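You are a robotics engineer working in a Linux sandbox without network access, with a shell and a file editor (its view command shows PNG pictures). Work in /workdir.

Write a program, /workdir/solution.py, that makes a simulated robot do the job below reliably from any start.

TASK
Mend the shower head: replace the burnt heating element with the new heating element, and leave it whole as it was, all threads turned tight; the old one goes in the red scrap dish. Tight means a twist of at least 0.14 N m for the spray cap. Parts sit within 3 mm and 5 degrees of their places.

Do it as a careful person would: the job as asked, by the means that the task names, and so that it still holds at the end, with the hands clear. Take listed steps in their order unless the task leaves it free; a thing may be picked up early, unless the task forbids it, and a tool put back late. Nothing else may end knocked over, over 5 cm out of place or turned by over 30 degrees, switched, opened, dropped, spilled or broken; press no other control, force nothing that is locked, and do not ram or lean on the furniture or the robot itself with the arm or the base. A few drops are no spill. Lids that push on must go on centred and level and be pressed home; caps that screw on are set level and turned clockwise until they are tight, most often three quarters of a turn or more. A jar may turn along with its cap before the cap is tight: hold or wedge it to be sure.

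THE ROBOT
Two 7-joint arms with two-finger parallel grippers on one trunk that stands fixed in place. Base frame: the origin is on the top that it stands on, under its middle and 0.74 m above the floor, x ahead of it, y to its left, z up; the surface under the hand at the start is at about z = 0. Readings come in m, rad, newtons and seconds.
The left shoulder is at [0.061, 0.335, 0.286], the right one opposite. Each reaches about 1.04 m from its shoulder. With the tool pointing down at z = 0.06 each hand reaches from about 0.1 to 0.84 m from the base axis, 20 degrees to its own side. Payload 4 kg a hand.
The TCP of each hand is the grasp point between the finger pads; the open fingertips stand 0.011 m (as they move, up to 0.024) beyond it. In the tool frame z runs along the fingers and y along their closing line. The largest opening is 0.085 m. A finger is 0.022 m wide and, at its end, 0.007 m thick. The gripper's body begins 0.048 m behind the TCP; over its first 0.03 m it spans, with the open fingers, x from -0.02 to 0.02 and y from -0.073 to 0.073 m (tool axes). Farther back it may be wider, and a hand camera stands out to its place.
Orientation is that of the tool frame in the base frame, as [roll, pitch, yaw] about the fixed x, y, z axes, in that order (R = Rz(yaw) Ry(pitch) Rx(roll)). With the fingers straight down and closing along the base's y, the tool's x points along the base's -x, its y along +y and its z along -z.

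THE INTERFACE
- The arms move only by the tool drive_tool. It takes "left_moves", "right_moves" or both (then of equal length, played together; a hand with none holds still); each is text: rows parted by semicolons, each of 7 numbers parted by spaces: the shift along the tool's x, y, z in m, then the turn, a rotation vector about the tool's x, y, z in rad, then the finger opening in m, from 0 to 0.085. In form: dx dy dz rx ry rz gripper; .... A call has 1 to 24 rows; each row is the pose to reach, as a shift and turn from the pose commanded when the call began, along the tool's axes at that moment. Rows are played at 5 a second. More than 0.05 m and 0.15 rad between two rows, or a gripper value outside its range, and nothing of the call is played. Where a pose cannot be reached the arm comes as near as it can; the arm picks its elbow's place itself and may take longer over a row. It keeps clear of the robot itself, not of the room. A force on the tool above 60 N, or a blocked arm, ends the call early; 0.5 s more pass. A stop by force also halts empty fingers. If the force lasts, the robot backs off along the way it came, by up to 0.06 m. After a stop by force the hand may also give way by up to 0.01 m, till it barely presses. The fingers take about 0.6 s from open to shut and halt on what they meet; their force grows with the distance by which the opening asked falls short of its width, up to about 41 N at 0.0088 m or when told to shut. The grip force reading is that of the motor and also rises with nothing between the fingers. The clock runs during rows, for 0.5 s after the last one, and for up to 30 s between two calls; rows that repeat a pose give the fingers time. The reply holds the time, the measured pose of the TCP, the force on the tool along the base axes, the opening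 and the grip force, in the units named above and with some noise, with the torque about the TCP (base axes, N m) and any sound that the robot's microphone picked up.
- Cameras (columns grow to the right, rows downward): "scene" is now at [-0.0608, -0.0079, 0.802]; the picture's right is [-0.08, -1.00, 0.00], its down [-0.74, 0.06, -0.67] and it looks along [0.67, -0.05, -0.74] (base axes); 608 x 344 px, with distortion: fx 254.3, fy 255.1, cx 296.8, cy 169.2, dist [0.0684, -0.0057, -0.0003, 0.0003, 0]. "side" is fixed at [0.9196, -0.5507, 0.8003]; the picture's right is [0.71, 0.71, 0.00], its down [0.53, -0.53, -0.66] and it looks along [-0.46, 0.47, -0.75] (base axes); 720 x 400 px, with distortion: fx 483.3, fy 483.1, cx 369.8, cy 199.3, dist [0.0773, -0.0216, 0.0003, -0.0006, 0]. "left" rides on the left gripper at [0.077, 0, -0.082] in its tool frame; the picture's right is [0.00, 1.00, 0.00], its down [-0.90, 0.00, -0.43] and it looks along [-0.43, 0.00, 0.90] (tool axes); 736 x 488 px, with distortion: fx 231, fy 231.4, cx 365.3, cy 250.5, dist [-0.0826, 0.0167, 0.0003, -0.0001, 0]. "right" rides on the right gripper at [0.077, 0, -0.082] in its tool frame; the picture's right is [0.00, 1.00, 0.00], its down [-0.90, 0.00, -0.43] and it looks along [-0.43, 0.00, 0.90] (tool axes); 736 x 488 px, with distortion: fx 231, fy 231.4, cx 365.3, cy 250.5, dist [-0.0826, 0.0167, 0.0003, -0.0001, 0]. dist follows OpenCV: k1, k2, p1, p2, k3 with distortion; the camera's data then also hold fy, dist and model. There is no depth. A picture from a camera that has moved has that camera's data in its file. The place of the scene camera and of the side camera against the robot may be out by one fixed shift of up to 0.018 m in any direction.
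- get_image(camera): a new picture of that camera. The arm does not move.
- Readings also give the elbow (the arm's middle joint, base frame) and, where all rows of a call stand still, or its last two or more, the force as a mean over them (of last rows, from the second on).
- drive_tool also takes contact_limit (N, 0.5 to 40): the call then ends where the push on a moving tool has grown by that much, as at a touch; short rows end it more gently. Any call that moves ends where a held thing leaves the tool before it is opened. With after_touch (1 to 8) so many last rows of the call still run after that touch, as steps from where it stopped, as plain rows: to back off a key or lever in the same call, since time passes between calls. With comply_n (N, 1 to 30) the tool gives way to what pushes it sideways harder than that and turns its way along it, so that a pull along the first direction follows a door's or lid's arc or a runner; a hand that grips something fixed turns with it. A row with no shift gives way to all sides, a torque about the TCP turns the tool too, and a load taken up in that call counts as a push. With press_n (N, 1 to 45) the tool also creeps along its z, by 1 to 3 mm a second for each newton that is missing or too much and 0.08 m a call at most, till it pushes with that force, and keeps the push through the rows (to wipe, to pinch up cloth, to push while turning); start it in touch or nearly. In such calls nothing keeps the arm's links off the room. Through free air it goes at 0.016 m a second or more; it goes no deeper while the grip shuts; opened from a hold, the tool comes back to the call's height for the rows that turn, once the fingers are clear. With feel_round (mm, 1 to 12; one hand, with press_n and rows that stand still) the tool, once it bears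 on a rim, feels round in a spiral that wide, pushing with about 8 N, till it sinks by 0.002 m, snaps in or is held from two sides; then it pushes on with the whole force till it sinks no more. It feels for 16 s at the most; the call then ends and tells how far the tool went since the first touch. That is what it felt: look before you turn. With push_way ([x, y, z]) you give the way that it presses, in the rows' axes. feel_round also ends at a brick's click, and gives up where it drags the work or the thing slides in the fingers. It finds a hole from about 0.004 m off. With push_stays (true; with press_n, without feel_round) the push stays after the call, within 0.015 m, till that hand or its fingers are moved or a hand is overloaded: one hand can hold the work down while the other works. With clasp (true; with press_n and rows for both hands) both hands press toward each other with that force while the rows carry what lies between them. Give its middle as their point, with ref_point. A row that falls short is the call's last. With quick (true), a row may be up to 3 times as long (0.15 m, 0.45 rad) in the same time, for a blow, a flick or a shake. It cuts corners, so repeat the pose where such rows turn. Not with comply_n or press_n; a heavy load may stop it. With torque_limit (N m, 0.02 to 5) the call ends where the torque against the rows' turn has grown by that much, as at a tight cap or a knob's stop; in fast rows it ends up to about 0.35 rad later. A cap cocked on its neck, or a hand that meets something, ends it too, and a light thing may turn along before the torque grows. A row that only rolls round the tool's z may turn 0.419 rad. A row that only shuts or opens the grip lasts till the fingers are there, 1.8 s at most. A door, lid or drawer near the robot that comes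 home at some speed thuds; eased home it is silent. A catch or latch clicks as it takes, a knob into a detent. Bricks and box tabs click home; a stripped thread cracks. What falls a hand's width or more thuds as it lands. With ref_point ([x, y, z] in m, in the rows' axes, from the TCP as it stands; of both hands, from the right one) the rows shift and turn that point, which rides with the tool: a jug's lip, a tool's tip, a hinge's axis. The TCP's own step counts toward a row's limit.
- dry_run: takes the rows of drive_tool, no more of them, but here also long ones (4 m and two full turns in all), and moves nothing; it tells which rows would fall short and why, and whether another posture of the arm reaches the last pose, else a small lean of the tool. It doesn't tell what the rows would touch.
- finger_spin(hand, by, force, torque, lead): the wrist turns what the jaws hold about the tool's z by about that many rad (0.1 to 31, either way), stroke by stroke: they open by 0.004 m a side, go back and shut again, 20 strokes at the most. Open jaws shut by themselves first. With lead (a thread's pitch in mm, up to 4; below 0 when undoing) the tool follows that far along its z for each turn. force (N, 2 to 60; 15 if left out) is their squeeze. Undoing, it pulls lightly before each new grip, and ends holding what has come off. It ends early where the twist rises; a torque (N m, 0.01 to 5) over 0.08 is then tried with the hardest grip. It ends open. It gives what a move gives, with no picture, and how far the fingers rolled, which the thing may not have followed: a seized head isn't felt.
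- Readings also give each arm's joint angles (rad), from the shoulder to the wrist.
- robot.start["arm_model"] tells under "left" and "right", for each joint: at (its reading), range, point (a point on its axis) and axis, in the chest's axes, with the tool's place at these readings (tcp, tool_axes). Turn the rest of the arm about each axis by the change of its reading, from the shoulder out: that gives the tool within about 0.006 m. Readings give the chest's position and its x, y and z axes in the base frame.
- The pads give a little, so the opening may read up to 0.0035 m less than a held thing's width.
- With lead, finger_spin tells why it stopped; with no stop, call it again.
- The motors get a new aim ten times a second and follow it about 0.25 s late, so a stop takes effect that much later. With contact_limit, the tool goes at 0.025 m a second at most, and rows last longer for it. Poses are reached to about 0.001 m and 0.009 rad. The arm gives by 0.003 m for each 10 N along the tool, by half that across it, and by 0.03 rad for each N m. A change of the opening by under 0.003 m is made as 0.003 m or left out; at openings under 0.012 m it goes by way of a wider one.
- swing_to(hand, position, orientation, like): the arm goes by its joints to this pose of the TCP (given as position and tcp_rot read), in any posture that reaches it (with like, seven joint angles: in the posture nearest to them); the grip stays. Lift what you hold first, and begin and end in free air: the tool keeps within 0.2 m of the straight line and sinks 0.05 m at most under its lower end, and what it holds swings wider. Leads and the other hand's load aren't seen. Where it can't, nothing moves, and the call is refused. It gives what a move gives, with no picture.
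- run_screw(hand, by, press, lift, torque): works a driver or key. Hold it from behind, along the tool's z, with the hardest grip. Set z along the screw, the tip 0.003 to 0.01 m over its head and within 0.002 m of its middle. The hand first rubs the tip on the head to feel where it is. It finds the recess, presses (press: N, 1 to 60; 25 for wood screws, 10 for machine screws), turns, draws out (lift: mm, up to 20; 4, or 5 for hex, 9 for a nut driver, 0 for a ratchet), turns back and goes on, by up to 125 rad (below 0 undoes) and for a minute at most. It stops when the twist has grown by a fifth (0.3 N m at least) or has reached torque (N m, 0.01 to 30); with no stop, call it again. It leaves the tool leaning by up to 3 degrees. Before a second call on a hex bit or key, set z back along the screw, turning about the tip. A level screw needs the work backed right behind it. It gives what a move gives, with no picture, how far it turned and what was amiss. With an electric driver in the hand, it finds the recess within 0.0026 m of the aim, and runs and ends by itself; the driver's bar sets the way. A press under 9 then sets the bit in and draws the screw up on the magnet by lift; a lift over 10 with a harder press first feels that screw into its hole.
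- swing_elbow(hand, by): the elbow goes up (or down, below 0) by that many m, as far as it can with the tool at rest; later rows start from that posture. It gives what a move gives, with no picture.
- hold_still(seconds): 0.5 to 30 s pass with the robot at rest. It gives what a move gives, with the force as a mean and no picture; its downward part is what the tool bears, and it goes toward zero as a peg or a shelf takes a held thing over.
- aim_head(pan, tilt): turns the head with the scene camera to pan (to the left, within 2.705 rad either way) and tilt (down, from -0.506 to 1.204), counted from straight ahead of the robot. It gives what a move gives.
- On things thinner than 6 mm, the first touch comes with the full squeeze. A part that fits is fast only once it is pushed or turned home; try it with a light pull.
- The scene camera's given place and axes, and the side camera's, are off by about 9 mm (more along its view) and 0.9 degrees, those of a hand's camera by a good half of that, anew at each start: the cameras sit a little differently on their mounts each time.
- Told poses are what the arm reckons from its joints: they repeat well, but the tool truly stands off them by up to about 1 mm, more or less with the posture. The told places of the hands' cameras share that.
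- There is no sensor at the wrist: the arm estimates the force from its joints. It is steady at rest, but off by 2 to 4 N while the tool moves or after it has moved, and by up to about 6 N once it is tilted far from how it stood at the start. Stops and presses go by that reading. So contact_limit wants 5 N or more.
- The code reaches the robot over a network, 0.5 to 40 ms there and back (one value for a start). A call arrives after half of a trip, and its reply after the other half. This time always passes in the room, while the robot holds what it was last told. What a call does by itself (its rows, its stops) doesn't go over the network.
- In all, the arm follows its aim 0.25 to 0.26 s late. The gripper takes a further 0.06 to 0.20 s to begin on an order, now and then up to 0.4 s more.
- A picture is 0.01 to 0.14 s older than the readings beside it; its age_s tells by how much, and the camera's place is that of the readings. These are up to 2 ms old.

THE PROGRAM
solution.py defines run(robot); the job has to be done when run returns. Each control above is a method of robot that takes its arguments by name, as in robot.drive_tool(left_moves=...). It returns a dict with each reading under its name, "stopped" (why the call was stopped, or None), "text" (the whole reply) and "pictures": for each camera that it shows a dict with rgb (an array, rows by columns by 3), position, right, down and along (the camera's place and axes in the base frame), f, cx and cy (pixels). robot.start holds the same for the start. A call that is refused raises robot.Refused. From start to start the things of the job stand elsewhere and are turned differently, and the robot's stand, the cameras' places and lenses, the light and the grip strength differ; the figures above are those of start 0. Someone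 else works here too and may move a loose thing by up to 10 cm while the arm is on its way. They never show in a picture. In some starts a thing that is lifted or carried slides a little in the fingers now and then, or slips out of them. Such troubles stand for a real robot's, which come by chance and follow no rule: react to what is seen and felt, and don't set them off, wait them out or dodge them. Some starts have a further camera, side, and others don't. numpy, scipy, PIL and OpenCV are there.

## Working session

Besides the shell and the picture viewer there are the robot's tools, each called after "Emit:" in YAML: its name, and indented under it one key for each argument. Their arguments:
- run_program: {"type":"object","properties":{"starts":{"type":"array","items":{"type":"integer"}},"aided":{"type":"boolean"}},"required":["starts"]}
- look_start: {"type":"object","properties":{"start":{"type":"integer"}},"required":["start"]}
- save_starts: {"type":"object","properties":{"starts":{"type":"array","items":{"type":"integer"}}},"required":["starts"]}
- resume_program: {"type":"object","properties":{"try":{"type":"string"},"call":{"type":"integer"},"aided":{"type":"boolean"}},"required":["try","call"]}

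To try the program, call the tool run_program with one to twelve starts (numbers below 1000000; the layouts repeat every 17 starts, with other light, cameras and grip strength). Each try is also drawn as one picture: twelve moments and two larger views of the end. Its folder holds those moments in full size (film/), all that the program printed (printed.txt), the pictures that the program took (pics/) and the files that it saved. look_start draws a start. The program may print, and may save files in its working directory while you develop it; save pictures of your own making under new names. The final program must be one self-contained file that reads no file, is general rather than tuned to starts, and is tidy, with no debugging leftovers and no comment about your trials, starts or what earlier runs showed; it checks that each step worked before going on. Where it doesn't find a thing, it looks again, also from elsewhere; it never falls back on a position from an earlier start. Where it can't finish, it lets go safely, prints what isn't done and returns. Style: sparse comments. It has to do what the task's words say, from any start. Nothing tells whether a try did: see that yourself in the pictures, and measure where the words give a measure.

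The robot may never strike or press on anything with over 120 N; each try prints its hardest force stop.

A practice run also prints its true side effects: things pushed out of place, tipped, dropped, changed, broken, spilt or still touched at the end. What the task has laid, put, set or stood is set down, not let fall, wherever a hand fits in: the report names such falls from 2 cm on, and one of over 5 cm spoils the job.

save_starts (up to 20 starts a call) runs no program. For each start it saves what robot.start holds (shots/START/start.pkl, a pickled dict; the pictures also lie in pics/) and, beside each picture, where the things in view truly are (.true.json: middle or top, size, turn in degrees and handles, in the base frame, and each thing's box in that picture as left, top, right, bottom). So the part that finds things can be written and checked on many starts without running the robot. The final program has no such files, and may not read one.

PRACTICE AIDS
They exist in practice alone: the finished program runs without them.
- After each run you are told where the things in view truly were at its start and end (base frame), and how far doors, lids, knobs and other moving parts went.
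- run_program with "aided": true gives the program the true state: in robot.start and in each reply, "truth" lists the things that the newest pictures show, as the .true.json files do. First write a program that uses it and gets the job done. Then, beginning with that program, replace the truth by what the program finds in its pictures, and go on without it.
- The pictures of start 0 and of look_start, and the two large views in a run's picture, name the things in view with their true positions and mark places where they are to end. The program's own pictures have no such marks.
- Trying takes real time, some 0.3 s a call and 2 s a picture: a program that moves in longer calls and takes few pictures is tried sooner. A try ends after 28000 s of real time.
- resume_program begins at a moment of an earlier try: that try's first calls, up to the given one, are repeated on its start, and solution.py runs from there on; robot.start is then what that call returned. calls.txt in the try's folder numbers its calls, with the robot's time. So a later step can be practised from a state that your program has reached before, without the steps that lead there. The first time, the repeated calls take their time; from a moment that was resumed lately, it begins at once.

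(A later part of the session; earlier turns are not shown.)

```bash
cd /workdir/dev && cat src/e_arm.py src/d_space.py
```

```text
def sounds(reply):
    return ''.join(line for line in reply['text'].splitlines() if line.startswith('heard'))


class Rig:
    """The robot with its latest readings."""

    def __init__(self, robot):
        self.robot, self.reading, self.heard = robot, dict(robot.start), ''
        self.space = Space()
        head = np.array(robot.start['pictures']['scene']['position'])
        self.mast = np.linspace(0.05 * UP, head, 16), np.r_[0.07, 0.06, [0.04] * 13, 0.1]
        self.arms = [Arm(self, side) for side in ('left', 'right')]
        self.arms[0].partner, self.arms[1].partner = self.arms[::-1]

    def call(self, control, **arguments):
        try:
            reply = getattr(self.robot, control)(**arguments)
        except self.robot.Refused as refusal:
            raise Refusal(f'{control} was refused ({refusal})') from None
        self.reading.update(reply)
        self.heard += sounds(reply)
        return reply

    def look(self, camera):
        spheres, solids, mount = [self.mast] if camera != 'scene' else [], [], np.zeros(6)
        for arm in self.arms:
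            (centres,), radii = arm.spheres()
            if arm.side == camera:
                centres, radii, mount = centres[:ELBOW], radii[:ELBOW], arm.mount
                solids = [solid.moved(arm.position, arm.rotation) for solid in gripper_solids(arm.width)]
            spheres.append((centres, radii))
        picture = self.call('get_image', camera=camera)['pictures'][camera]
        return View(picture, [np.concatenate(v) for v in zip(*spheres)]).mount(mount).hide(solids, 1 if mount.any() else 12)


def shortest_path(cost, free):
    """From node 0 to node 1, testing only the edges of promising paths."""
    tested = set()
    for _ in range(900):
        onward = dijkstra(cost, indices=1, return_predecessors=True)[1]
        if onward[0] < 0:
            break
        path = [0]
        while path[-1] != 1:
            path.append(onward[path[-1]])
        blocked = False
        for a, b in set(zip(path, path[1:])) - tested:
            tested.add((a, b))
            if not free(a, b):
                cost[a, b] = cost[b, a] = np.inf
                blocked = True
        if not blocked:
            return path
    return None


def grow_trees(ends, samples, advance):
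    """Grows a tree from each end till they meet. `advance` goes as far as it can toward a posture."""
    trees = [[(end,)] for end in ends]
    for count, sample in enumerate(samples):
        for tree in trees[::(-1) ** count]:
            branch = tree[norm((np.array([b[-1] for b in tree]) - sample) * [6, 6, 4, 5, 2, 3, 1], axis=1).argmin()]
            aim, sample = sample, advance(branch[-1], sample)
            tree.append((*branch, sample))
        if sample is aim:
            return np.array(trees[0][-1][1:] + trees[1][-1][1:-1])
    return np.zeros((0, 7))


class Arm:
    SWIVELS = (0.0, -0.45, 0.45, -0.9, 0.9)
    MARGIN = 0.018

    def __init__(self, rig, side):
        self.rig, self.side, self.chain = rig, side, Chain(rig.robot.start, side)
        self.partner = self.held = self.last = None
        self.opening = 0.085
        self.load = np.zeros((0, 4))
        self.ledge = np.zeros((0, 3))
        self.mount = np.zeros(6)
        self.passed, self.shunned = [], []  # postures of earlier ways, and those that did not work
        self.random = np.random.default_rng(0)

    def read(self, name):
        return np.array(self.rig.reading[f'{self.side}_{name}'], float)

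    position = property(lambda self: self.read('position'))
    rotation = property(lambda self: Rotation.from_euler('xyz', self.read('tcp_rot')).as_matrix())
    yaw = property(lambda self: azimuth(self.rotation[:, 0]))
    joints = property(lambda self: self.read('joint angles'))
    width = property(lambda self: float(self.read('grip_width')))

    def look(self):
        view = self.rig.look(self.side).learn_table(plane(at_height(self.position, 0), 0.2, 0.02))
        if self.held:
            self.held.track(view, self)
            view.hide(self.held.placed())
        return view

    def order(self, control, **arguments):
        reply = self.rig.call(control, **arguments)
        if self.held:
            self.held.carried(self)
            if self.width < self.held.width - 0.006:
                raise Trouble(f'the {self.held.name} slipped out')
        return reply

    def drive(self, rows, **options):
        text = '; '.join(' '.join(f'{v:.5f}' for v in [*row, self.opening]) for row in rows)
        return self.order('drive_tool', **{f'{self.side}_moves': text}, **options)

    def move(self, position, rotation=None, step=0.03, spin=0.14, **options):
        """Goes straight to a pose; tells whether it was stopped on the way."""
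        rotation = self.rotation if rotation is None else rotation
        for _ in range(4):
            way = np.r_[(position - self.position) @ self.rotation, turn_vector(self.rotation.T @ rotation)]
            count = int(max(norm(way[:3]) / step, norm(way[3:]) / spin)) + 1
            reply = self.drive([way * (k + 1) / count for k in range(min(count, 24))], **options)
            if reply['stopped'] or count <= 24:
                break
        return bool(reply['stopped'])

    def settle(self, pose, tip=np.zeros(3)):
        """Goes straight to a pose and trims it till the point `tip` of the tool is in place."""
        self.move(pose.position, pose.rotation, step=0.02)
        for _ in range(4):
            miss = pose.position - self.position + (pose.rotation - self.rotation) @ tip
            if norm(miss * [1, 1, 0.5]) < 0.0003:
                return
            self.move(self.position + 0.75 * miss)
        if norm(miss) > 0.003:
            raise Trouble(f'the {self.side} hand does not reach its place')

    def touch_down(self, pose, beyond, limit=6):
        """Sinks gently to a little under a pose; tells whether it met something."""
        return self.move(pose.position - beyond * UP, pose.rotation, step=0.002, contact_limit=limit)

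    def bear_down(self, force):
        """Changes the downward push by steps, against the arm's sideways give; tells whether it holds."""
        place, first = self.position, self.read('force')[2]
        for push in np.linspace(first, force, int(abs(force - first) / 7) + 2)[1:].clip(3):
            back = at_height(place - self.position + 0.00015 * self.read('force'), 0) @ self.rotation
            reply = self.drive([[*back, 0, 0, 0]] * 4, press_n=push, push_way=(-UP @ self.rotation).tolist())
            if reply['stopped'] or 'snap' in sounds(reply) or norm(self.position - place) > 0.008:
                return False
        return True

    def unload(self):
        if self.read('force')[2] > 7:
            self.bear_down(3)

    def withdraw(self):
        self.unload()
        if not self.held:
            self.grip(min(self.width + 0.018, 0.085) if self.opening == 0 else self.opening)
        if self.position[2] < 0.16:
            self.move(self.position + 0.02 * UP, step=0.005)
            self.move(self.position - 0.05 * self.rotation[:, 2], step=0.012)

    def grip(self, opening):
        self.opening = opening
        self.drive(np.zeros((2, 6)))
        return self.width

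    def posture(self, pose):
        return self.chain.inverse(pose.position[None], pose.rotation[None], np.array([pose.swivel or 0.0]))[0]

    def spheres(self, joints=None, opening=None):
        joints = self.joints if joints is None else joints
        on_tool = np.r_[hand_spheres(self.width if opening is None else opening), self.load]
        return self.chain.spheres(np.atleast_2d(joints), on_tool)

    def clearance(self, joints, opening=None, touch=(), beside=None):
        """Least gap for each posture. Fingers and load may meet the things in `touch`."""
        centres, radii = self.spheres(joints, opening)
        tips = len(radii) - 4 - len(self.load)

        def apart(group, others, bulk):
            return (cdist(centres[:, group].reshape(-1, 3), others) - bulk).min(1, initial=1).reshape(len(centres), -1) - radii[group]

        (others,), bulk = self.partner.spheres() if beside is None else beside
        own = norm(centres[:, HAND:, None] - centres[:, None, :ELBOW], axis=3) - radii[:ELBOW]
        gaps = [self.rig.space.distance(centres[:, ELBOW:tips], ()) - radii[ELBOW:tips],
                self.rig.space.distance(centres[:, tips:], touch) - radii[tips:],
                apart(slice(UPPER_ARM, None), others[HAND:], bulk[HAND:]) * (2.5 if touch else 1),
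                apart(slice(UPPER_ARM, None), np.r_[others[:HAND], self.rig.mast[0]], np.r_[bulk[:HAND], self.rig.mast[1]]),
                own.min(2) - radii[HAND:]]
        if len(self.ledge):
            # The upper arm may come about as near to a ledge as it does when it turns upright.
            upright = norm((self.ledge - self.chain.shoulder)[:, :2], axis=1).min() - 0.081
            gaps.append(0.04 + 6 * (apart(slice(SHOULDER, ELBOW), self.ledge, 0) - min(upright, 0.025)))
        return np.hstack(gaps).min(1)

    def note_ledge(self, views):
        """A dark top that shows beside the shoulder is taken to be at the worst height."""
        grid = plane(self.chain.shoulder + 0.04 * UP, 0.3, 0.005)
        seen = np.array([view.sees(grid) for view in views])
        dark = np.array([view.sample(cv2.blur(view.mask('black') * 1.0, (5, 5)), grid) > 0.5 for view in views])
        top = seen.any(0) & (dark | ~seen).all(0) & (self.rig.space.distance(grid, ()) < 0.02)
        top = large_parts(ndimage.binary_opening(top, np.ones((3, 3))), 500)
        self.ledge = grid[top & ~ndimage.binary_erosion(top)]

    def rank(self, poses, shifts=((0,),), **surroundings):
        """Those poses that the arm can take when raised by each of the shifts, the easiest first."""
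        poses = [Pose(p.position, p.rotation, p.cost + 0.3 * abs(s), s) for p in poses for s in self.SWIVELS if p.swivel in (None, s)]
        for shift in shifts:
            if not poses:
                break
            batch = Pose(*map(np.array, zip(*[(p.position, p.rotation, p.cost, p.swivel) for p in poses]))).raised(*shift)
            joints = self.chain.inverse(batch.position, batch.rotation, batch.swivel)
            slack, gaps = self.chain.slack(joints), np.zeros(len(poses))
            if (slack > 0.04).any():
                gaps[slack > 0.04] = self.clearance(joints[slack > 0.04], **surroundings)
            strain = 2 * (0.3 - slack).clip(0) + 1200 * (0.04 - gaps).clip(0) ** 2 + 0.03 * abs(joints - self.joints).max(1)
            strain += sum((1 - norm((joints - posture)[:, :4], axis=1) / 1.2).clip(0) for posture in self.shunned)
            for pose, cost in zip(poses, strain):
                pose.cost += cost / len(shifts)
            poses = [pose for pose, gap in zip(poses, gaps) if gap > 0.003]
        return sorted(poses, key=lambda pose: pose.cost)

    def choose(self, *options, **surroundings):
        ranked = self.rank(*options, **surroundings)
        if not ranked:
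            raise Trouble(f'the {self.side} hand has no room to get there')
        return ranked[0]

    def stopovers(self, ends, wild=False, count=700):
        """Random free postures round the way between two others."""
        uniform, normal = self.random.uniform, self.random.normal
        share = uniform(-0.5, 1.5, (count, 1)).clip(0, 1)
        between = ends[0] + share * (ends[1] - ends[0])
        if not len(self.load):
            between[::3, 0] = uniform(*np.sort(ends[:, 0]), count)[::3]
        position, rotation, _, _ = self.chain.forward(between)
        shift = uniform([-0.3, -0.3, 0], [0.3, 0.3, 0.4], (count, 3)) * uniform(0, 1, (count, 3))
        spread = uniform(0.1, 1, (count, 1))
        twist = turn(spread ** 2 * normal(0, [0.6 * wild, 0.6 * wild, 1], (count, 3)))
        stops = self.chain.inverse(position + spread * shift, twist @ rotation, between[:, 2] * self.chain.signs[2] + normal(0, 0.3 * wild, count))
        stops = stops[self.chain.slack(stops) > 0.06]
        return stops[self.clearance(stops) > 0.6 * self.MARGIN][:150] if len(stops) else stops

    def route(self, goal):
        """Postures between here and the goal that straight joint moves join without collision."""
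        ends = np.array([self.joints, self.posture(goal)])
        gaps, known = self.clearance(ends), [] if self.held else self.passed[-30:]

        def advance(a, b):
            line = np.linspace(a, b, int(norm((a - b) * [6, 6, 4, 5, 2, 3, 1]) / 0.11) + 2)
            need = np.minimum((gaps - 0.003 + 2 * margin * cdist(line, ends)).min(1), margin)
            for k in range(1, len(line), 24):
                tight = self.clearance(line[k:k + 24]) < need[k:k + 24]
                if tight.any():
                    return line[max(k + tight.argmax() - 3, 0)]
            return b

        for margin, tries in zip(self.MARGIN * np.array([1, 1, 1, 0.6]), (0, 0, 3, 12)):
            samples = [stop for _ in range(tries) for stop in self.stopovers(ends, wild=not len(self.load))]
            nodes = np.vstack([ends, *known, grow_trees(ends, samples, advance), self.stopovers(ends)[:20 if tries else None]])
            tcp = self.chain.forward(nodes)[0]
            path = shortest_path(cdist(tcp, tcp) + 0.06 * cdist(nodes, nodes) + 0.03, lambda a, b: (advance(nodes[a], nodes[b]) == nodes[b]).all())
            if path:
                self.passed += [nodes[k] for k in path[1:-1] if k >= 2 + len(known)]
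                return nodes[path[1:]]
        self.shunned.append(ends[1])
        raise Trouble(f'the {self.side} arm finds no free way')

    def swing(self, joints, pose=None, splits=3):
        position, rotation = (pose.position, pose.rotation) if pose else (v[0] for v in self.chain.forward(joints[None])[:2])
        try:
            reply = self.order('swing_to', hand=self.side, position=position.tolist(), like=joints.tolist(),
                               orientation=Rotation.from_matrix(rotation).as_euler('xyz').tolist())
        except Refusal:
            if not splits:
                raise
            self.swing((self.joints + joints) / 2, None, splits - 1)
            return self.swing(joints, pose, splits - 1)
        if reply['stopped']:
            raise Trouble(f'the {self.side} arm was stopped on its way')

    def go(self, pose):
        *stops, last = self.route(pose)
        for joints in stops:
            self.swing(joints)
        if abs(last - self.joints).max() < 0.2:
            self.move(pose.position, pose.rotation)
        else:
            self.swing(last, pose)

    def twist_room(self, postures, sense, **surroundings):
        """How far the tool can turn about the vertical from each posture, counter-clockwise for sense 1."""
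        path = self.chain.rolled(np.array(postures), 0.1 * sense, 56)
        slack, gaps = np.reshape([self.chain.slack(path), self.clearance(path, **surroundings)], (2, -1, len(postures)))
        fine = (slack >= np.minimum(0.08, slack[0] - 0.01)) & (gaps >= np.minimum(0.008, gaps[0] - 0.002))
        return 0.1 * fine[1:].cumprod(0).sum(0)

    def twist(self, angle, pitch=0.0, step=0.3, **options):
        """Turns counter-clockwise and rises along a thread. Any push is built up first."""
        shares = np.linspace(0, 1, int(abs(angle) / step) + 2)[1:]
        shares = np.r_[np.zeros(4 if 'press_n' in options else 0), shares]
        return self.drive(np.outer(shares, [0, 0, -angle * pitch / (2 * PI), 0, 0, -angle]), **options)

    def rest_pose(self, angle=None):
        """High up with the upper arm upright, by default turned to the arm's own side."""
        angle = 1.2 * np.sign(self.chain.shoulder[1]) if angle is None else angle
        return Pose(at_height(self.chain.shoulder, 0.6) + 0.33 * heading(angle), downward(angle, 0.3, angle + PI))

    def rest(self):
        if self.rest_pose().gap(self) > 0.01:
            self.go(self.rest_pose())

    def rise(self):
        """Up and in from the start pose, before anything is known about the room."""
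        out = at_height(self.position - self.chain.shoulder, 0)
        self.move(at_height(self.position, max(self.position[2], 0.38)), step=0.045)
        self.move(at_height(self.chain.shoulder + out * min(1, 0.44 / norm(out)), 0.53),
                  turn(0.3 * heading(azimuth(out) - PI / 2)) @ self.rotation, step=0.045)


class Space:
    """The room round the robot. What no camera has looked through counts as taken."""

    CELL, ORIGIN, SHAPE = 0.015, np.array([-0.6, -1.2, 0.0]), (122, 161, 44)
    CEILING, OVERHANG, LOW = 0.48, 0.38, 0.045

    def __init__(self):
        self.grid = self.ORIGIN + self.CELL * np.moveaxis(np.indices(self.SHAPE), 0, -1)
        self.ground = self.grid[:, :, 0]
        self.taken = self.grid[..., 2] <= self.CEILING
        self.wood, self.plain = np.zeros((2, *self.SHAPE[:2]))
        self.things = []
        self.refresh()

    def refresh(self):
        level = int(self.OVERHANG / self.CELL)
        self.taken[..., level:] = np.logical_and.accumulate(self.taken[..., level:], 2)
        labels, _ = ndimage.label(self.taken)
        self.taken &= np.isin(labels, labels[..., :3]) | large_parts(self.taken, 400)
        self.field = self.CELL * (ndimage.distance_transform_edt(~self.taken) - ndimage.distance_transform_edt(self.taken))

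    def carve(self, view, doubt, shower):
        """Frees what lies in front of table, floor, flat things and shower, less `doubt` pixels."""
        backdrop = view.mask('backdrop').astype(np.uint8)
        outline = [at_height(shower, z) + r * heading(around(16)) for r, z in ((0.135, 0.02), (0.075, 0.11))]
        pixels, inside = view.project(np.concatenate(outline))
        if inside.any():
            cv2.fillConvexPoly(backdrop, cv2.convexHull(pixels[inside].astype(np.int32)), 1)
        backdrop = large_parts(cv2.morphologyEx(backdrop, cv2.MORPH_CLOSE, np.ones((3, 3))), 2500)
        backdrop = cv2.distanceTransform(backdrop.astype(np.uint8), cv2.DIST_L2, 3) > doubt
        self.taken[self.taken] = view.sample(backdrop, self.grid[self.taken]) < 0.5
        # The table's grain runs one way, while the floor is speckled.
        speckle = view.sample(cv2.blur(np.sqrt(abs(cv2.cornerMinEigenVal(view.light, 5))), (5, 5)), self.ground)
        wood = view.sample(view.mask('wood'), self.ground) > 0.99
        if wood.any():
            self.wood += wood
            self.plain += wood & (speckle < np.sqrt(np.percentile(speckle[wood], [10, 80]).prod()).clip(0.011, 0.016))

    def table(self):
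        """For each ground cell, the distances to the table's edge and to whatever lies on it."""
        plain = ndimage.binary_opening(self.plain > 0.55 * self.wood, iterations=2)
        labels, _ = ndimage.label(plain)
        near = np.min([norm(self.ground - at_height(t.position, 0), axis=2) for t in self.things], 0) < 0.2
        cells = np.argwhere(plain & np.isin(labels, labels[near]) & large_parts(plain, 100))
        top = np.zeros(plain.shape, np.uint8)
        if len(cells):
            cv2.fillConvexPoly(top, cv2.convexHull(cells[:, ::-1].astype(np.int32)), 1)
        return [self.CELL * ndimage.distance_transform_edt(m) for m in (top, self.wood > 0)]

    def distance(self, points, touch):
        cells = np.moveaxis((points - self.ORIGIN) / self.CELL, -1, 0)
        gap = ndimage.map_coordinates(self.field, cells, order=1, mode='nearest')
        if not touch:
            gap = np.minimum(gap, points[..., 2])
        for thing in self.things:
            if thing not in touch:
                for top, radius in thing.pillars():
                    aside, above = norm(points[..., :2] - top[:2], axis=-1) - radius, points[..., 2] - top[2]
                    gap = np.minimum(gap, np.hypot(aside.clip(0), above.clip(0)) + np.maximum(aside, above).clip(None, 0))
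        return gap


def large_parts(mask, least):
    labels, _ = ndimage.label(mask)
    return (np.bincount(labels.ravel()) >= least)[labels] & (labels > 0)
```

```bash
cd /workdir/dev && cat src/a_geom.py src/b_chain.py src/c_view.py src/cz_match.py
```

```text
"""Replaces the burnt heating element of a shower head with two arms."""
from contextlib import suppress
from functools import cached_property, partial
from itertools import product

import cv2
import numpy as np
from scipy import ndimage
from scipy.optimize import least_squares
from scipy.sparse.csgraph import dijkstra
from scipy.spatial.distance import cdist
from scipy.spatial.transform import Rotation

PI = np.pi
UP = np.array([0.0, 0.0, 1.0])
norm = np.linalg.norm


class Trouble(Exception):
    """A step did not work."""


class Refusal(Trouble):
    """The robot did not take an order."""


def wrap(angle, period=2 * PI):
    return (angle + period / 2) % period - period / 2


def around(count):
    return np.arange(count) * 2 * PI / count


def heading(angle):
    return np.stack([np.cos(angle), np.sin(angle), np.zeros_like(angle, float)], -1)


def azimuth(vector):
    return np.arctan2(vector[..., 1], vector[..., 0])


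def at_height(point, z):
    return np.array([point[0], point[1], z])


def turn(vector):
    return Rotation.from_rotvec(vector).as_matrix()


def turn_vector(rotation):
    return Rotation.from_matrix(rotation).as_rotvec()


def downward(yaw, lean=0.0, toward=0.0):
    """Fingers down, camera side at `yaw`, the wrist leaning to the azimuth `toward`."""
    level = np.column_stack([heading(yaw), heading(yaw - PI / 2), -UP])
    return turn(lean * heading(toward + PI / 2)) @ level


class Pose:
    def __init__(self, position, rotation, cost=0.0, swivel=None):
        self.position, self.rotation, self.cost, self.swivel = position, rotation, cost, swivel

    def raised(self, rise, back=0.0, out=0.0):
        """Higher up, back from the camera's side and drawn out along the fingers."""
        shift = rise * UP - back * heading(azimuth(self.rotation[..., 0])) - out * self.rotation[..., 2]
        return Pose(self.position + shift, self.rotation, self.cost, self.swivel)

    def moved(self, motion):
        return Pose(self.position + motion[:3], turn(motion[3:]) @ self.rotation)

    def gap(self, other):
        return norm(self.position - other.position) + 0.04 * norm(self.rotation - other.rotation)


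class Chain:
    """Kinematics of one arm, for many postures at once."""

    def __init__(self, start, side):
        model = start['arm_model'][side]
        chest, origin = np.array(start['chest axes']), np.array(start['chest position'])
        self.at, self.limits = np.array(model['at']), np.array(model['range'])
        self.points = model['point'] @ chest + origin
        self.axes = model['axis'] @ chest
        self.tcp = model['tcp'] @ chest + origin
        self.tool = turn(turn_vector((model['tool_axes'] @ chest).T))
        tcp, self.straight, points, axes = (v[0] for v in self.forward(np.zeros((1, 7))))
        self.shoulder = at_height(points[0], points[1, 2])
        self.signs = np.sign(axes.sum(1))
        self.lengths = np.diff([*points[1::2, 2], tcp[2]])
        self.offsets = np.diff(points[[0, 2, 5], 1])

    def forward(self, joints):
        rotation, shift = np.tile(np.eye(3), (len(joints), 1, 1)), 0
        points, axes = [], []
        for point, axis, angle in zip(self.points, self.axes, (joints - self.at).T):
            points.append(rotation @ point + shift)
            axes.append(rotation @ axis)
            rotation = rotation @ turn(np.outer(angle, axis))
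            shift = points[-1] - rotation @ point
        return rotation @ self.tcp + shift, rotation @ self.tool, np.stack(points, 1), np.stack(axes, 1)

    def inverse(self, position, rotation, swivel):
        """Elbow-up postures with the upper arm rolled by `swivel`; NaN where there is none."""
        (upper, fore, hand), (side, back) = self.lengths, self.offsets
        wrist = position - hand * rotation[:, :, 2] - self.shoulder
        cos, sin = np.cos(swivel), np.sin(swivel)
        rest = (wrist ** 2).sum(1) - upper ** 2 - fore ** 2 - side ** 2 - back ** 2 - 2 * side * back * cos
        bend = rest / (2 * fore * np.hypot(upper, side * sin))
        elbow = np.arccos(bend.clip(-1, 1)) + np.arctan2(side * sin, upper)
        out = fore * np.sin(elbow)
        across = side + out * sin + back * cos
        ahead = np.sqrt(((wrist[:, :2] ** 2).sum(1) - across ** 2).clip(0))
        pitch = np.arctan2(ahead, wrist[:, 2]) - np.arctan2(out * cos - back * sin, upper + fore * np.cos(elbow))
        first = np.column_stack([azimuth(wrist) - np.arctan2(across, ahead), pitch, swivel])
        forearm = Rotation.from_euler('ZYZ', first).as_matrix() @ turn(np.outer(elbow, [0, 1, 0]))
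        m = forearm.transpose(0, 2, 1) @ rotation @ self.straight.T
        last = [azimuth(m[:, :, 2]), np.arccos(m[:, 2, 2].clip(-1, 1)), np.arctan2(m[:, 2, 1], -m[:, 2, 0])]
        joints = wrap(np.column_stack([first, elbow, *last]) * self.signs)
        joints[(abs(bend) > 1) | (ahead == 0)] = np.nan
        return joints

    def rolled(self, joints, step, count):
        """The postures that the drive passes while it turns the tool about the vertical."""
        path = [joints]
        for _ in range(count):
            tcp, _, points, axes = self.forward(path[-1])
            jacobian = np.dstack([np.cross(axes, tcp[:, None] - points), axes])
            path.append(path[-1] + np.linalg.pinv(jacobian)[:, 5] * step)
        return np.concatenate(path)

    def slack(self, joints):
        """Angle to the nearest joint limit, stretched elbow or straight wrist."""
        free = np.minimum(joints - self.limits[:, 0], self.limits[:, 1] - joints).min(1)
        return np.nan_to_num(np.min([free, 1.4 - joints[:, 1], joints[:, 3] - 0.3, joints[:, 5] - 0.2], 0), nan=-1)

    def spheres(self, joints, on_tool):
        """Centres and radii of spheres that cover the arm, from its post to the tool."""
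        tcp, rotation, points, axes = self.forward(joints)
        shoulder, elbow, wrist = points[:, 1], points[:, 3], points[:, 5]
        links = [(np.broadcast_to(at_height(self.shoulder, z), tcp.shape), 0.05) for z in (0.03, 0.08, 0.13, 0.18, 0.23)]
        bulge = 0.028 * np.sign(self.offsets[0]) * axes[:, 1]
        links += [(shoulder - 0.6 * bulge, 0.05)]
        links += [(shoulder + k * (elbow - shoulder) + bulge, 0.048) for k in np.linspace(0, 0.24, 5)]
        links += [(shoulder + k * (elbow - shoulder), 0.055) for k in np.linspace(0.34, 0.87, 5)]
        links += [(elbow + k * axes[:, 3], 0.052) for k in (-0.026, 0.026)]
        links += [(elbow + k * (wrist - elbow), 0.05) for k in (0.2, 0.4, 0.6, 0.8)]
        links += [(wrist + k * axes[:, 5], 0.043) for k in (-0.02, 0.02)]
        hand = tcp[:, None] + on_tool[:, :3] @ rotation.transpose(0, 2, 1)
        centres = np.concatenate([np.stack([c for c, _ in links], 1), hand], 1)
        return centres, np.r_[[r for _, r in links], on_tool[:, 3]]


SHOULDER, UPPER_ARM, ELBOW, HAND = 6, 11, 16, 24  # where these groups of spheres begin


def fingertip(opening):
    return np.interp(opening, [0, 0.044, 0.07, 0.085], [0.0245, 0.022, 0.017, 0.011])


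def hand_spheres(opening):
    """Spheres in the tool frame; the last four are the fingers."""
    spheres = [(0, 0, z, 0.044) for z in (-0.26, -0.22, -0.18, -0.14, -0.1)]
    spheres += [(0.085, y, -0.097, 0.022) for y in (-0.04, -0.013, 0.013, 0.04)] + [(0.05, 0, -0.135, 0.03)]
    half, tip = opening / 2, fingertip(opening)
    jaw = [(0.03 + 0.56 * half, -0.06, 0.024), (0.016 + half, tip - 0.052, 0.02),
           (0.003 + half, tip - 0.028, 0.012), (0.002 + half, tip - 0.009, 0.011)]
    return np.array(spheres + [(0, side * y, z, r) for y, z, r in jaw for side in (-1, 1)])


def gripper_solids(opening):
    """What a hand's camera sees of its own gripper, in the tool frame."""
    half, tip = opening / 2, fingertip(opening)
    sections = [box((-x, x), ys, [z]) for x, ys, z in (
        (0.011, (half, half + 0.007), tip), (0.0135, (half, half + 0.013), tip - 0.014), (0.0135, (half, half + 0.016), tip - 0.036),
        (0.019, (half + 0.002, half + 0.028), tip - 0.046), (0.02, (0, 0.04 + 0.5 * half), -0.075))]
    pieces = [np.r_[a, b] * [1, side, 1] for a, b in zip(sections, sections[1:]) for side in (-1, 1)]
    return [Solid(points) for points in pieces + [box((-0.02, 0.025), (-0.03, 0.03), (-0.058, -0.08))]]


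class View:
    """A picture with the pose of its camera, and the spheres that block its sight."""

    def __init__(self, picture, spheres):
        self.rgb = picture['rgb'].astype(np.float32)
        red, green, blue = np.log(cv2.GaussianBlur(self.rgb, (0, 0), 1) + 4).transpose(2, 0, 1)
        self.warmth, self.green, self.light = red - blue, green - (red + blue) / 2, (red + green + blue) / 3
        self.red = red - green
        self.spheres, self.clear = spheres, np.ones(self.light.shape, np.float32)
        self.told = np.array(picture['position']), turn(turn_vector(np.column_stack([picture[k] for k in ('right', 'down', 'along')])))
        self.position, self.axes = self.told
        self.focal = np.array([picture['f'], picture.get('fy', picture['f'])])
        self.centre = np.array([picture['cx'], picture['cy']])
        self.dist = np.array(picture.get('dist', [0] * 5), float)
        self.size = np.array(self.rgb.shape[1::-1])

    def mount(self, error):
        """Corrects the told pose by a shift and a turn in the camera's own axes."""
        position, axes = self.told
        self.position, self.axes = position + axes @ error[:3], axes @ turn(error[3:])
        return self

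    def project(self, points):
        """Pixels of points, and whether they lie in the picture."""
        local = (points - self.position) @ self.axes
        depth = np.maximum(local[..., 2], 1e-3)
        x, y = (local[..., 0] / depth).clip(-3, 3), (local[..., 1] / depth).clip(-3, 3)
        k1, k2, p1, p2, k3 = self.dist
        r2 = x * x + y * y
        gain = 1 + r2 * (k1 + r2 * (k2 + r2 * k3)) + 2 * p1 * y + 2 * p2 * x
        pixels = np.stack([x * gain + p2 * r2, y * gain + p1 * r2], -1) * self.focal + self.centre
        inside = (depth > 0.01) & (r2 < 6) & (pixels >= 0).all(-1) & (pixels <= self.size - 1).all(-1)
        return pixels, inside

    def on_plane(self, pixels, position, rotation):
        """Where the rays of pixels meet the x-y plane of a frame, in that frame."""
        flat = cv2.undistortPoints(((pixels - self.centre) / self.focal)[:, None], np.eye(3), self.dist)[:, 0]
        rays = np.column_stack([flat, np.ones(len(flat))]) @ self.axes.T @ rotation
        eye = (self.position - position) @ rotation
        return (eye - rays * eye[2] / np.minimum(rays[:, 2:], -1e-3))[:, :2]

    @cached_property
    def dots(self):
        """Pixels of small spots that are darker than all that is round them."""
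        grey = np.log(self.rgb.mean(2) + 4)
        fine = cv2.GaussianBlur(grey, (0, 0), 0.9)
        depth = cv2.GaussianBlur(grey, (0, 0), 2.2) - fine
        lone = cv2.erode(fine, cv2.circle(np.zeros((7, 7), np.uint8), (3, 3), 3, 1)) - fine > 0.05
        rows, columns = np.argwhere((lone & (depth == cv2.dilate(depth, np.ones((5, 5)))))[1:-1, 1:-1]).T + 1
        before, after = (np.array([depth[rows, columns + k], depth[rows + k, columns]]) for k in (-1, 1))
        return np.r_[([columns, rows] + (before - after) / (before + after - 2 * depth[rows, columns] - 1e-9) / 2).T, [[0, 0]]]

    def sample(self, image, points):
        pixels, inside = self.project(points)
        return ndimage.map_coordinates(np.asarray(image, np.float32), [pixels[..., 1], pixels[..., 0]], order=1) * inside

    def sees(self, points):
        """Whether points are in the picture and not behind an arm or its load."""
        rays = points.reshape(-1, 3) - self.position
        length = norm(rays, axis=1, keepdims=True)
        centres = self.spheres[0] - self.position
        along = rays / length @ centres.T
        hidden = (along > 0) & (along < length) & ((centres ** 2).sum(1) - along ** 2 < self.spheres[1] ** 2)
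        return (self.sample(self.clear, points) > 0.99) & ~hidden.any(1).reshape(points.shape[:-1])

    def hide(self, solids, margin=1):
        for solid in solids:
            corners = solid.contour(self)[1].round().astype(np.int32)
            cv2.polylines(cv2.fillConvexPoly(self.clear, corners, 0), [corners], True, 0, 2 * margin)
        return self

    def learn_table(self, points):
        """Takes the table's warmth and brightness from points that mostly lie on it."""
        points = points[self.sample((self.warmth > 0.25) & (abs(self.green - 0.05) < 0.1), points) > 0.99]
        known = len(points) > 10
        self.wood = np.median(self.sample(self.warmth, points)) if known else 0.45
        self.lit = np.median(self.sample(self.light, points)) if known else np.median(self.light)
        return self

    def mask(self, colour):
        warmth, green, light = self.warmth - self.wood, self.green, self.light - self.lit
        pale = (self.warmth < 0.55 * self.wood) & (abs(green) < 0.13)
        return {'red': lambda: (green < -0.2) & (warmth > 0),
                'green': lambda: (green > 0.22) & (warmth < 0),
                'white': lambda: pale & (light > -0.35) & (warmth > -0.48),
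                'blue': lambda: (warmth < -0.85) & (green < 0.22),
                'orange': lambda: (warmth > 0.5) & (green > -0.2) & (self.red > 0.3),
                'black': lambda: (warmth < -0.15) & (light < -0.55),
                'wood': lambda: (self.warmth > 0.68 * self.wood) & (warmth < 0.22) & (abs(green - 0.05) < 0.1),
                'backdrop': lambda: (self.warmth > 0.68 * self.wood) | (green > 0.13)}[colour]()

    def spots(self, colour, radius, near, within):
        """How well each place at the height of `near` fits a round patch of a colour."""
        cell = max(radius / 8, 0.002)
        grid = plane(near, within + 2 * radius, cell)
        patch = self.sample(self.mask(colour), grid)
        patch[patch > 0] *= self.sees(grid[patch > 0])
        r = norm(plane(np.zeros(3), 2 * radius, cell), axis=2) / radius
        inner, outer = r < 1, (r > 1.5) & (r < 1.9)
        score = cv2.filter2D(patch, -1, inner / inner.sum() - outer / outer.sum())
        return grid, ndimage.gaussian_filter(score, 2) * np.interp(norm(grid - near, axis=2), [0, within], [1, 0.4], right=0)

    def circles(self, channel, edges, near, within):
        """How well each place at the height of `near` fits the middle of edges (radius, contrast)."""
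        grid, offsets = plane(near, within + 0.06, 0.0015), plane(np.zeros(3), 0.06, 0.0015)
        slopes = np.gradient(ndimage.gaussian_filter(self.sample(getattr(self, channel), grid), 0.7))
        slopes /= np.hypot(*slopes) + 0.02
        r = norm(offsets, axis=2) + 1e-9
        rings = sum(-np.sign(contrast) * np.exp(-((r - radius) / 0.0015) ** 2) for radius, contrast in edges)
        score = sum(cv2.filter2D(slopes[k], -1, rings * offsets[..., k] / r) for k in (0, 1)) / abs(rings).sum()
        return grid, score * (norm(grid - near, axis=2) < within)


def plane(centre, reach, cell):
    steps = cell * np.arange(-int(reach / cell), int(reach / cell) + 1)
    return centre + np.stack(np.meshgrid(steps, steps, [0], indexing='ij'), -1)[:, :, 0]


def peaks(*maps):
    """The places at which maps of (grid, score) peak, the highest first."""
    score = np.max([score for _, score in maps], 0)
    found = (score == ndimage.maximum_filter(score, 9)) & (score > 0.08)
    return list(maps[0][0][found][np.argsort(-score[found])])


HOLE_RINGS = np.array([0.029, 0.037, 0.045])
SHIFTS, TILTS, SPIN = np.split(np.diag([0.01, 0.01, 0.01, 0.3, 0.3, 0.3]), [3, 5])


class Solid:
    """A convex piece of a thing; in `channel` it exceeds its surroundings by about `contrast`."""

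    def __init__(self, points, channel=None, contrast=0.0, flat=False):
        self.points, self.channel, self.contrast, self.flat = np.array(points), channel, contrast, flat

    def moved(self, position, rotation=np.eye(3), shown=True):
        return Solid(position + self.points @ rotation.T, self.channel if shown else None, self.contrast, self.flat and shown)

    def contour(self, view):
        """Corners of its outline in space and in the picture, with the sides that start there."""
        pixels = view.project(self.points)[0]
        order = cv2.convexHull(pixels.astype(np.float32), returnPoints=False)[:, 0]
        return self.points[order], pixels[order], pixels[np.roll(order, -1)] - pixels[order]

    def covers(self, view, pixels, margin):
        _, corners, sides = self.contour(view)
        normals = sides[:, ::-1] * [1, -1] / (norm(sides, axis=1, keepdims=True) + 1e-9)
        return (pixels @ normals.T - (corners * normals).sum(1)).max(-1) < margin * (len(corners) > 2)


def cylinder(radius, *heights):
    return np.concatenate([radius * heading(around(48)) + z * UP for z in heights])


def box(xs, ys, zs):
    return np.array(list(product(xs, ys, zs)))


def visible_edges(view, solids):
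    """Points along the outlines that show, their normals in the picture, and their solids."""
    found = []
    depth = [norm(solid.points.mean(0) - view.position) for solid in solids]
    for solid, own in zip(solids, depth):
        if solid.channel:
            corners, _, sides = solid.contour(view)
            lengths = norm(sides, axis=1) + 1e-9
            along = np.linspace(0, lengths.sum(), int(min(lengths.sum() / 2, 90)) + 2)[1:-1]
            share, side = np.modf(np.interp(along, np.r_[0, lengths.cumsum()], np.arange(len(sides) + 1)))
            side = side.astype(int)
            points = corners[side] + share[:, None] * (np.roll(corners, -1, 0) - corners)[side]
            pixels, shown = view.project(points)[0], view.sees(points)
            for other, distance in zip(solids, depth):
                if other is not solid and not other.flat and (distance < own or other.channel == solid.channel):
                    shown &= ~other.covers(view, pixels, 1)
            found.append((points[shown], (sides[:, ::-1] * [1, -1] / lengths[:, None])[side[shown]], solid))
    return found


def edge_marks(view, points, normals, solid, reach):
    """For each quarter pixel across an outline, how clearly an edge of the right kind lies there."""
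    pixels = view.project(points)[0][:, None] + normals[:, None] * np.arange(-reach - 5, reach + 6)[:, None] / 4
    profile = ndimage.map_coordinates(getattr(view, solid.channel), [pixels[..., 1], pixels[..., 0]], order=1, mode='nearest')
    step = (ndimage.gaussian_filter1d(profile[:, :-10] - profile[:, 10:], 2)[..., None] / solid.contrast).max(2)
    return (step == ndimage.maximum_filter1d(step, 9)) * np.tanh((step - 0.2).clip(0))


def edge_rates(view, points, normals, pose, freedoms):
    """How many quarter pixels each freedom moves each point across the outline."""
    nudged = points + 0.01 * (freedoms[:, None, :3] + np.cross(freedoms[:, None, 3:], points - pose.position))
    return 400 * ((view.project(nudged)[0] - view.project(points)[0]) * normals).sum(2)


def lattice(count, dimensions):
    return np.array(list(product(np.linspace(-1, 1, count), repeat=dimensions)))


def match_outline(views, solids, pose, freedoms, rounds=(1, 0.5, 0.2, 0.08), bias=0.01):
    """The pose at which the outline best meets the pictures' edges, and the share that does.

    Each row of `freedoms` is the largest shift and turn to try.
    """
    count = 13 if len(freedoms) <= 3 else 3
    steps, total, share = lattice(count, len(freedoms)), 0, 0
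    for scale in rounds:
        placed = [solid.moved(pose.position, pose.rotation) for solid in solids]
        edges = [(view, *edge) for view in views for edge in visible_edges(view, placed) if len(edge[0])]
        if sum(len(edge[1]) for edge in edges) < 12:
            return pose, 0
        rates = scale * np.hstack([edge_rates(*edge[:3], pose, freedoms) for edge in edges])
        reach, blur = int(abs(rates).sum(0).max()) + 12, max(3.5, 0.72 * norm(rates, axis=0).max() / (count - 1))
        marks = np.concatenate([edge_marks(*edge, reach) for edge in edges])
        marks = (2.5 * blur * ndimage.gaussian_filter1d(marks, blur)).clip(0, 1)
        shares = marks[np.arange(len(marks)), (steps @ rates + reach + 0.5).astype(int)].sum(1) / (len(marks) + 10)
        best = (shares - bias * norm(total + scale * steps, axis=1) ** 2).argmax()
        total, share = total + scale * steps[best], shares[best]
        pose = pose.moved(scale * steps[best] @ freedoms)
    return pose, share


def match_any_yaw(view, solids, place, yaws, freedoms):
    return best_match(match_outline([view], solids, Pose(place, turn(yaw * UP)), freedoms) for yaw in yaws)


def best_match(matches):
    return max(matches, key=lambda match: match[1])


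def hole_radii(view, dots, face):
    return norm(view.on_plane(dots, face.position, face.rotation), axis=1)


def nearest_rings(radii):
    return HOLE_RINGS[abs(radii[:, None] - HOLE_RINGS).argmin(1)]


def ring_misses(view, dots, face):
    """How far dots lie from the nearest ring of holes in the cap's face."""
    radii = hole_radii(view, dots, face)
    return radii - nearest_rings(radii)


def match_holes(view, face, freedoms):
    """The pose of the cap's face, from a rough one, and the dots that are its holes."""
    radii = norm(plane(np.zeros(3), 0.05, 0.001), axis=2) - HOLE_RINGS[1]
    pattern = np.cos(2 * PI * radii / 0.008) * (abs(radii) < 0.012)
    votes = []
    for z in np.arange(-3, 4) * 0.005:
        flat = view.on_plane(view.dots, face.position + z * face.rotation[:, 2], face.rotation)
        _, most, _, (y, x) = cv2.minMaxLoc(cv2.filter2D(np.histogram2d(*1000 * flat.T, np.arange(-180.5, 181))[0], -1, pattern))
        votes.append((most, (x - 180) / 1000, (y - 180) / 1000, z))
    face = Pose(face.position + face.rotation @ max(votes)[1:], face.rotation)
    for tolerance in (0.0025, 0.002, 0.001):
        holes = view.dots[abs(ring_misses(view, view.dots, face)) < tolerance]
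        if len(holes) > 12:
            fit = least_squares(lambda x: 1000 * ring_misses(view, holes, face.moved(x @ freedoms)),
                                np.zeros(len(freedoms)), loss='soft_l1', f_scale=0.2)
            face = face.moved(fit.x @ freedoms)
    misses = abs(ring_misses(view, view.dots, face))
    return face, view.dots[(misses < 0.0008) & ((misses < 0.0008).sum() > 0.7 * (misses < 0.004).sum())]
```

```bash
cd /workdir/dev && cat dbg.py off.py t30.py ed.py; ls /workdir | head -80
```

```text
# ---- development harness ----
import pickle as _pk, time as _tm, traceback as _tb, gzip as _gz
np.set_printoptions(precision=4, suppress=True, linewidth=200)
_LOG = []
_NOTES = []
_call = Rig.call
_T = [_tm.process_time()]
_BASE = [0]
def _who():
    return [f.name for f in _tb.extract_stack()[:-2] if 'solution' in f.filename and f.name not in ('run', 'attempt', 'drive', '<module>', '<lambda>') and f.name[0] != '_']
def _note(*a):
    _NOTES.append((len(_LOG), *a))
def _logged(self, control, **a):
    cpu = _tm.process_time() - _T[0]
    try:
        r = _call(self, control, **a)
    except Refusal as e:
        print('REFUSED', control, str(e)[:100]); raise
    _T[0] = _tm.process_time()
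    who = _who()
    e = dict(self.reading); e.update(control=control, args=a, who=who, cpu=cpu, pictures=r.get('pictures'), mounts=[x.mount.copy() for x in self.arms])
    e.pop('arm_model', None)
    _LOG.append(e)
    for l in r['text'].split('\n'):
        if l and control != 'get_image' and not l.startswith(('left_', 'right_', 'chest', 'head pan', 'time_s')) and not any(w in l for w in _QUIET):
            print('   >', len(_LOG), '/'.join(who[-3:]), l[:140])
    return r
_QUIET = ['joints allow', 'changed by as much', 'heard: pop', 'heard: snap', 'tool went since', 'sank and bears', 'stops so far']
Rig.call = _logged
class _P(_pk.Pickler):
    def persistent_id(s, o):
        if isinstance(o, type) and globals().get(o.__name__) is o and o.__module__ == Job.__module__: return o.__name__
        if o is s.job.rig.robot: return 'robot'
        if o is s.job.space.grid or o is s.job.space.field: return 'big'
        if isinstance(o, dict) and ('rgb' in o): return 'big'
class _U(_pk.Unpickler):
    def persistent_load(s, n): return s.robot if n == 'robot' else None if n == 'big' else globals()[n]
def _load(robot, t, k):
    u = _U(_gz.open('/workdir/runs/%s/cp%d.pkl' % (t, k))); u.robot = robot; job = u.load()
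    job.space.grid = Space().grid; job.space.refresh()
    return job
_attempt = Job.attempt
_STEPS = []
_SAVE = True
_DONE = [0]
def _checkpoint(self, step):
    if _SAVE:
        with _gz.open('cp%d.pkl' % _DONE[0], 'wb', 1) as f:
            p = _P(f); p.job = self; p.dump(self)
    _STEPS.append((_DONE[0], len(_LOG) + _BASE[0]))
    if _DONE[0] == _STOP: raise SystemExit
    _DONE[0] += 1
    return _attempt(self, step)
Job.attempt = _checkpoint
def _tinit(self, *a):
    Exception.__init__(self, *a)
    if type(self) is Trouble: print('  T@%d' % len(_LOG), '/'.join(_who()[-5:]))
Trouble.__init__ = _tinit
def _spy(cls, name, what):
    f = getattr(cls, name)
    def _g(self, *a, **k):
        r = f(self, *a, **k); _note(name, getattr(self, 'name', ''), *what(self, r)); return r
    setattr(cls, name, _g)
for _c in (Thing, Cap, Body): _spy(_c, 'sight', lambda s, r: (r[0].position, azimuth(r[0].rotation[:, 0]), r[1], getattr(s, 'proud', 0)))
_spy(Part, 'refine', lambda s, r: (r[1],))
_spy(Part, 'track', lambda s, r: (s.grasp.position, s.grasp.rotation[0, 2], ''))
_RESUME = _STOP = _STAGE = None
_run = run
def run(robot):
    try:
        if _RESUME:
            job = _load(robot, *_RESUME); job.rig.reading.update(robot.start); _DONE[0] = _RESUME[1]
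            _BASE[0] = dict(eval(open('/workdir/runs/%s/steps.txt' % _RESUME[0]).read()))[_RESUME[1]]
            if _STAGE: _STAGE(job)
            for name, step in job.steps()[_RESUME[1]:]:
                if job.attempt(step): print('GAVE UP', name); job.let_go(); break
        else: _run(robot)
    except SystemExit: pass
    except Exception as e:
        print('FAIL', repr(e), '/'.join('%s:%d' % (f.name, f.lineno) for f in _tb.extract_tb(e.__traceback__)[4:]))
    finally:
        _pk.dump((dict(robot.start), _LOG), open('log.pkl', 'wb')); _pk.dump(_NOTES, open('notes.pkl', 'wb'))
        open('steps.txt', 'w').write(str(_STEPS))
        print('cpu %.0f' % sum(e['cpu'] for e in _LOG))

for _c in (Part, Cap): _spy(_c, 'locate', lambda s, r: (r[0].position, r[0].rotation, r[1], print('  locate', len(_LOG), s.name, r[0].position, r[0].rotation[:, 2], round(float(r[1]), 2))))

def _lost(name):
    def _f(job):
        part, arm = getattr(job, name), job.main
        if part in job.body.parts: job.body.parts.remove(part); job.space.things.append(part)
        part.askew = True; part.stand(at_height(arm.position, 0), part.yaw); arm.last = part; arm.opening = 0
        _attempt(job, job.recover)
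    return _f
from util import *
exec(compile(src()+open('dbg.py').read(),'solution','exec'))
def replay(t,n=9999):
    J=Job(_Replay(None,f'/workdir/runs/{t}/log.pkl',n))
    try: J.run()
    except Exception as e: print('end',repr(e))
    return J
def mapimg(J):
    sp=J.space;edge,bare=sp.table();h=(sp.taken*sp.grid[...,2]).max(2)
    a=np.dstack([h/.48*255,(edge>0)*100+(np.minimum(edge,bare)>0)*80,sp.taken[...,12]*255])
    for p in [t.position for t in sp.things]+[x.chain.shoulder for x in J.rig.arms]: i,j=((p-sp.ORIGIN)/sp.CELL).round().astype(int)[:2];a[i-1:i+2,j-1:j+2]=255
    return a[::-1,::-1][5:105,20:140]
def views(run,s,sel=lambda k,e:True):
    S,L=log(run,s);out=[]
    class FR: start=S
    rig=Rig(FR)
    for k,e in enumerate(L,1):
        if e['pictures'] and sel(k,e):
            rig.reading.update(e);rig.call=lambda *a,**b:e
            for a,m in zip(rig.arms,e['mounts']): a.mount=m
            v=rig.look(list(e['pictures'])[0]);v.e=e;v.k=k;out.append(v)
    return out
def rect(v,c,reach,cell):
    g=plane(np.array(c,float),reach,cell)
    return np.dstack([v.sample(v.rgb[...,i],g) for i in range(3)])[::-1,::-1].copy()
class _NoRobot:
    Refused=KeyError
    def __getattr__(s,n): raise StopIteration(n)
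def cp(t,k): return _load(_NoRobot(),t,k)
from off import *
Thing.askew=False;Arm.last=None;Arm.passed=[];Arm.shunned=[];Body.shut=.056
J=cp('040_start117',13);C=J.cap;A=J.main
print(C.position,C.rotation[:,2],C.askew,A.side)
g=C.grasps([0]);print(len(g),g[0].position,g[0].rotation[:,2])
for sh in ((0,0),(.04,.03)):
    j=np.array([A.posture(p.raised(*sh)) for p in g]);print(A.chain.slack(j).round(2)[::3],A.clearance(j,touch=J.contacts(C)).round(3)[::3])
    c,r=A.spheres(j[6]);print((J.space.distance(c,())-r)[0,ELBOW:].round(3))
print(C.pillars())
import re
class F:
    def __init__(s,n):
        import glob
        s.f=glob.glob('/workdir/dev/src/%s_*.py'%n)[0]; s.s=open(s.f).read()
    def rep(s,a,b):
        assert a in s.s,a
        s.s=s.s.replace(a,b); return s.w()
    def sub(s,name,new,cls=None):
        o=s.s.index('class '+cls) if cls else 0
        m=re.compile(r'^    def %s\(.*?\n(?=\n    def |\n\n|\Z)'%name,re.S|re.M).search(s.s,o); assert m,name
        s.s=s.s[:m.start()]+new.lstrip('\n')+s.s[m.end()+(not new):]; return s.w()
    def w(s): open(s.f,'w').write(s.s); return s
__pycache__
dev
pics
runs
shots
solution.py
start0
v
```

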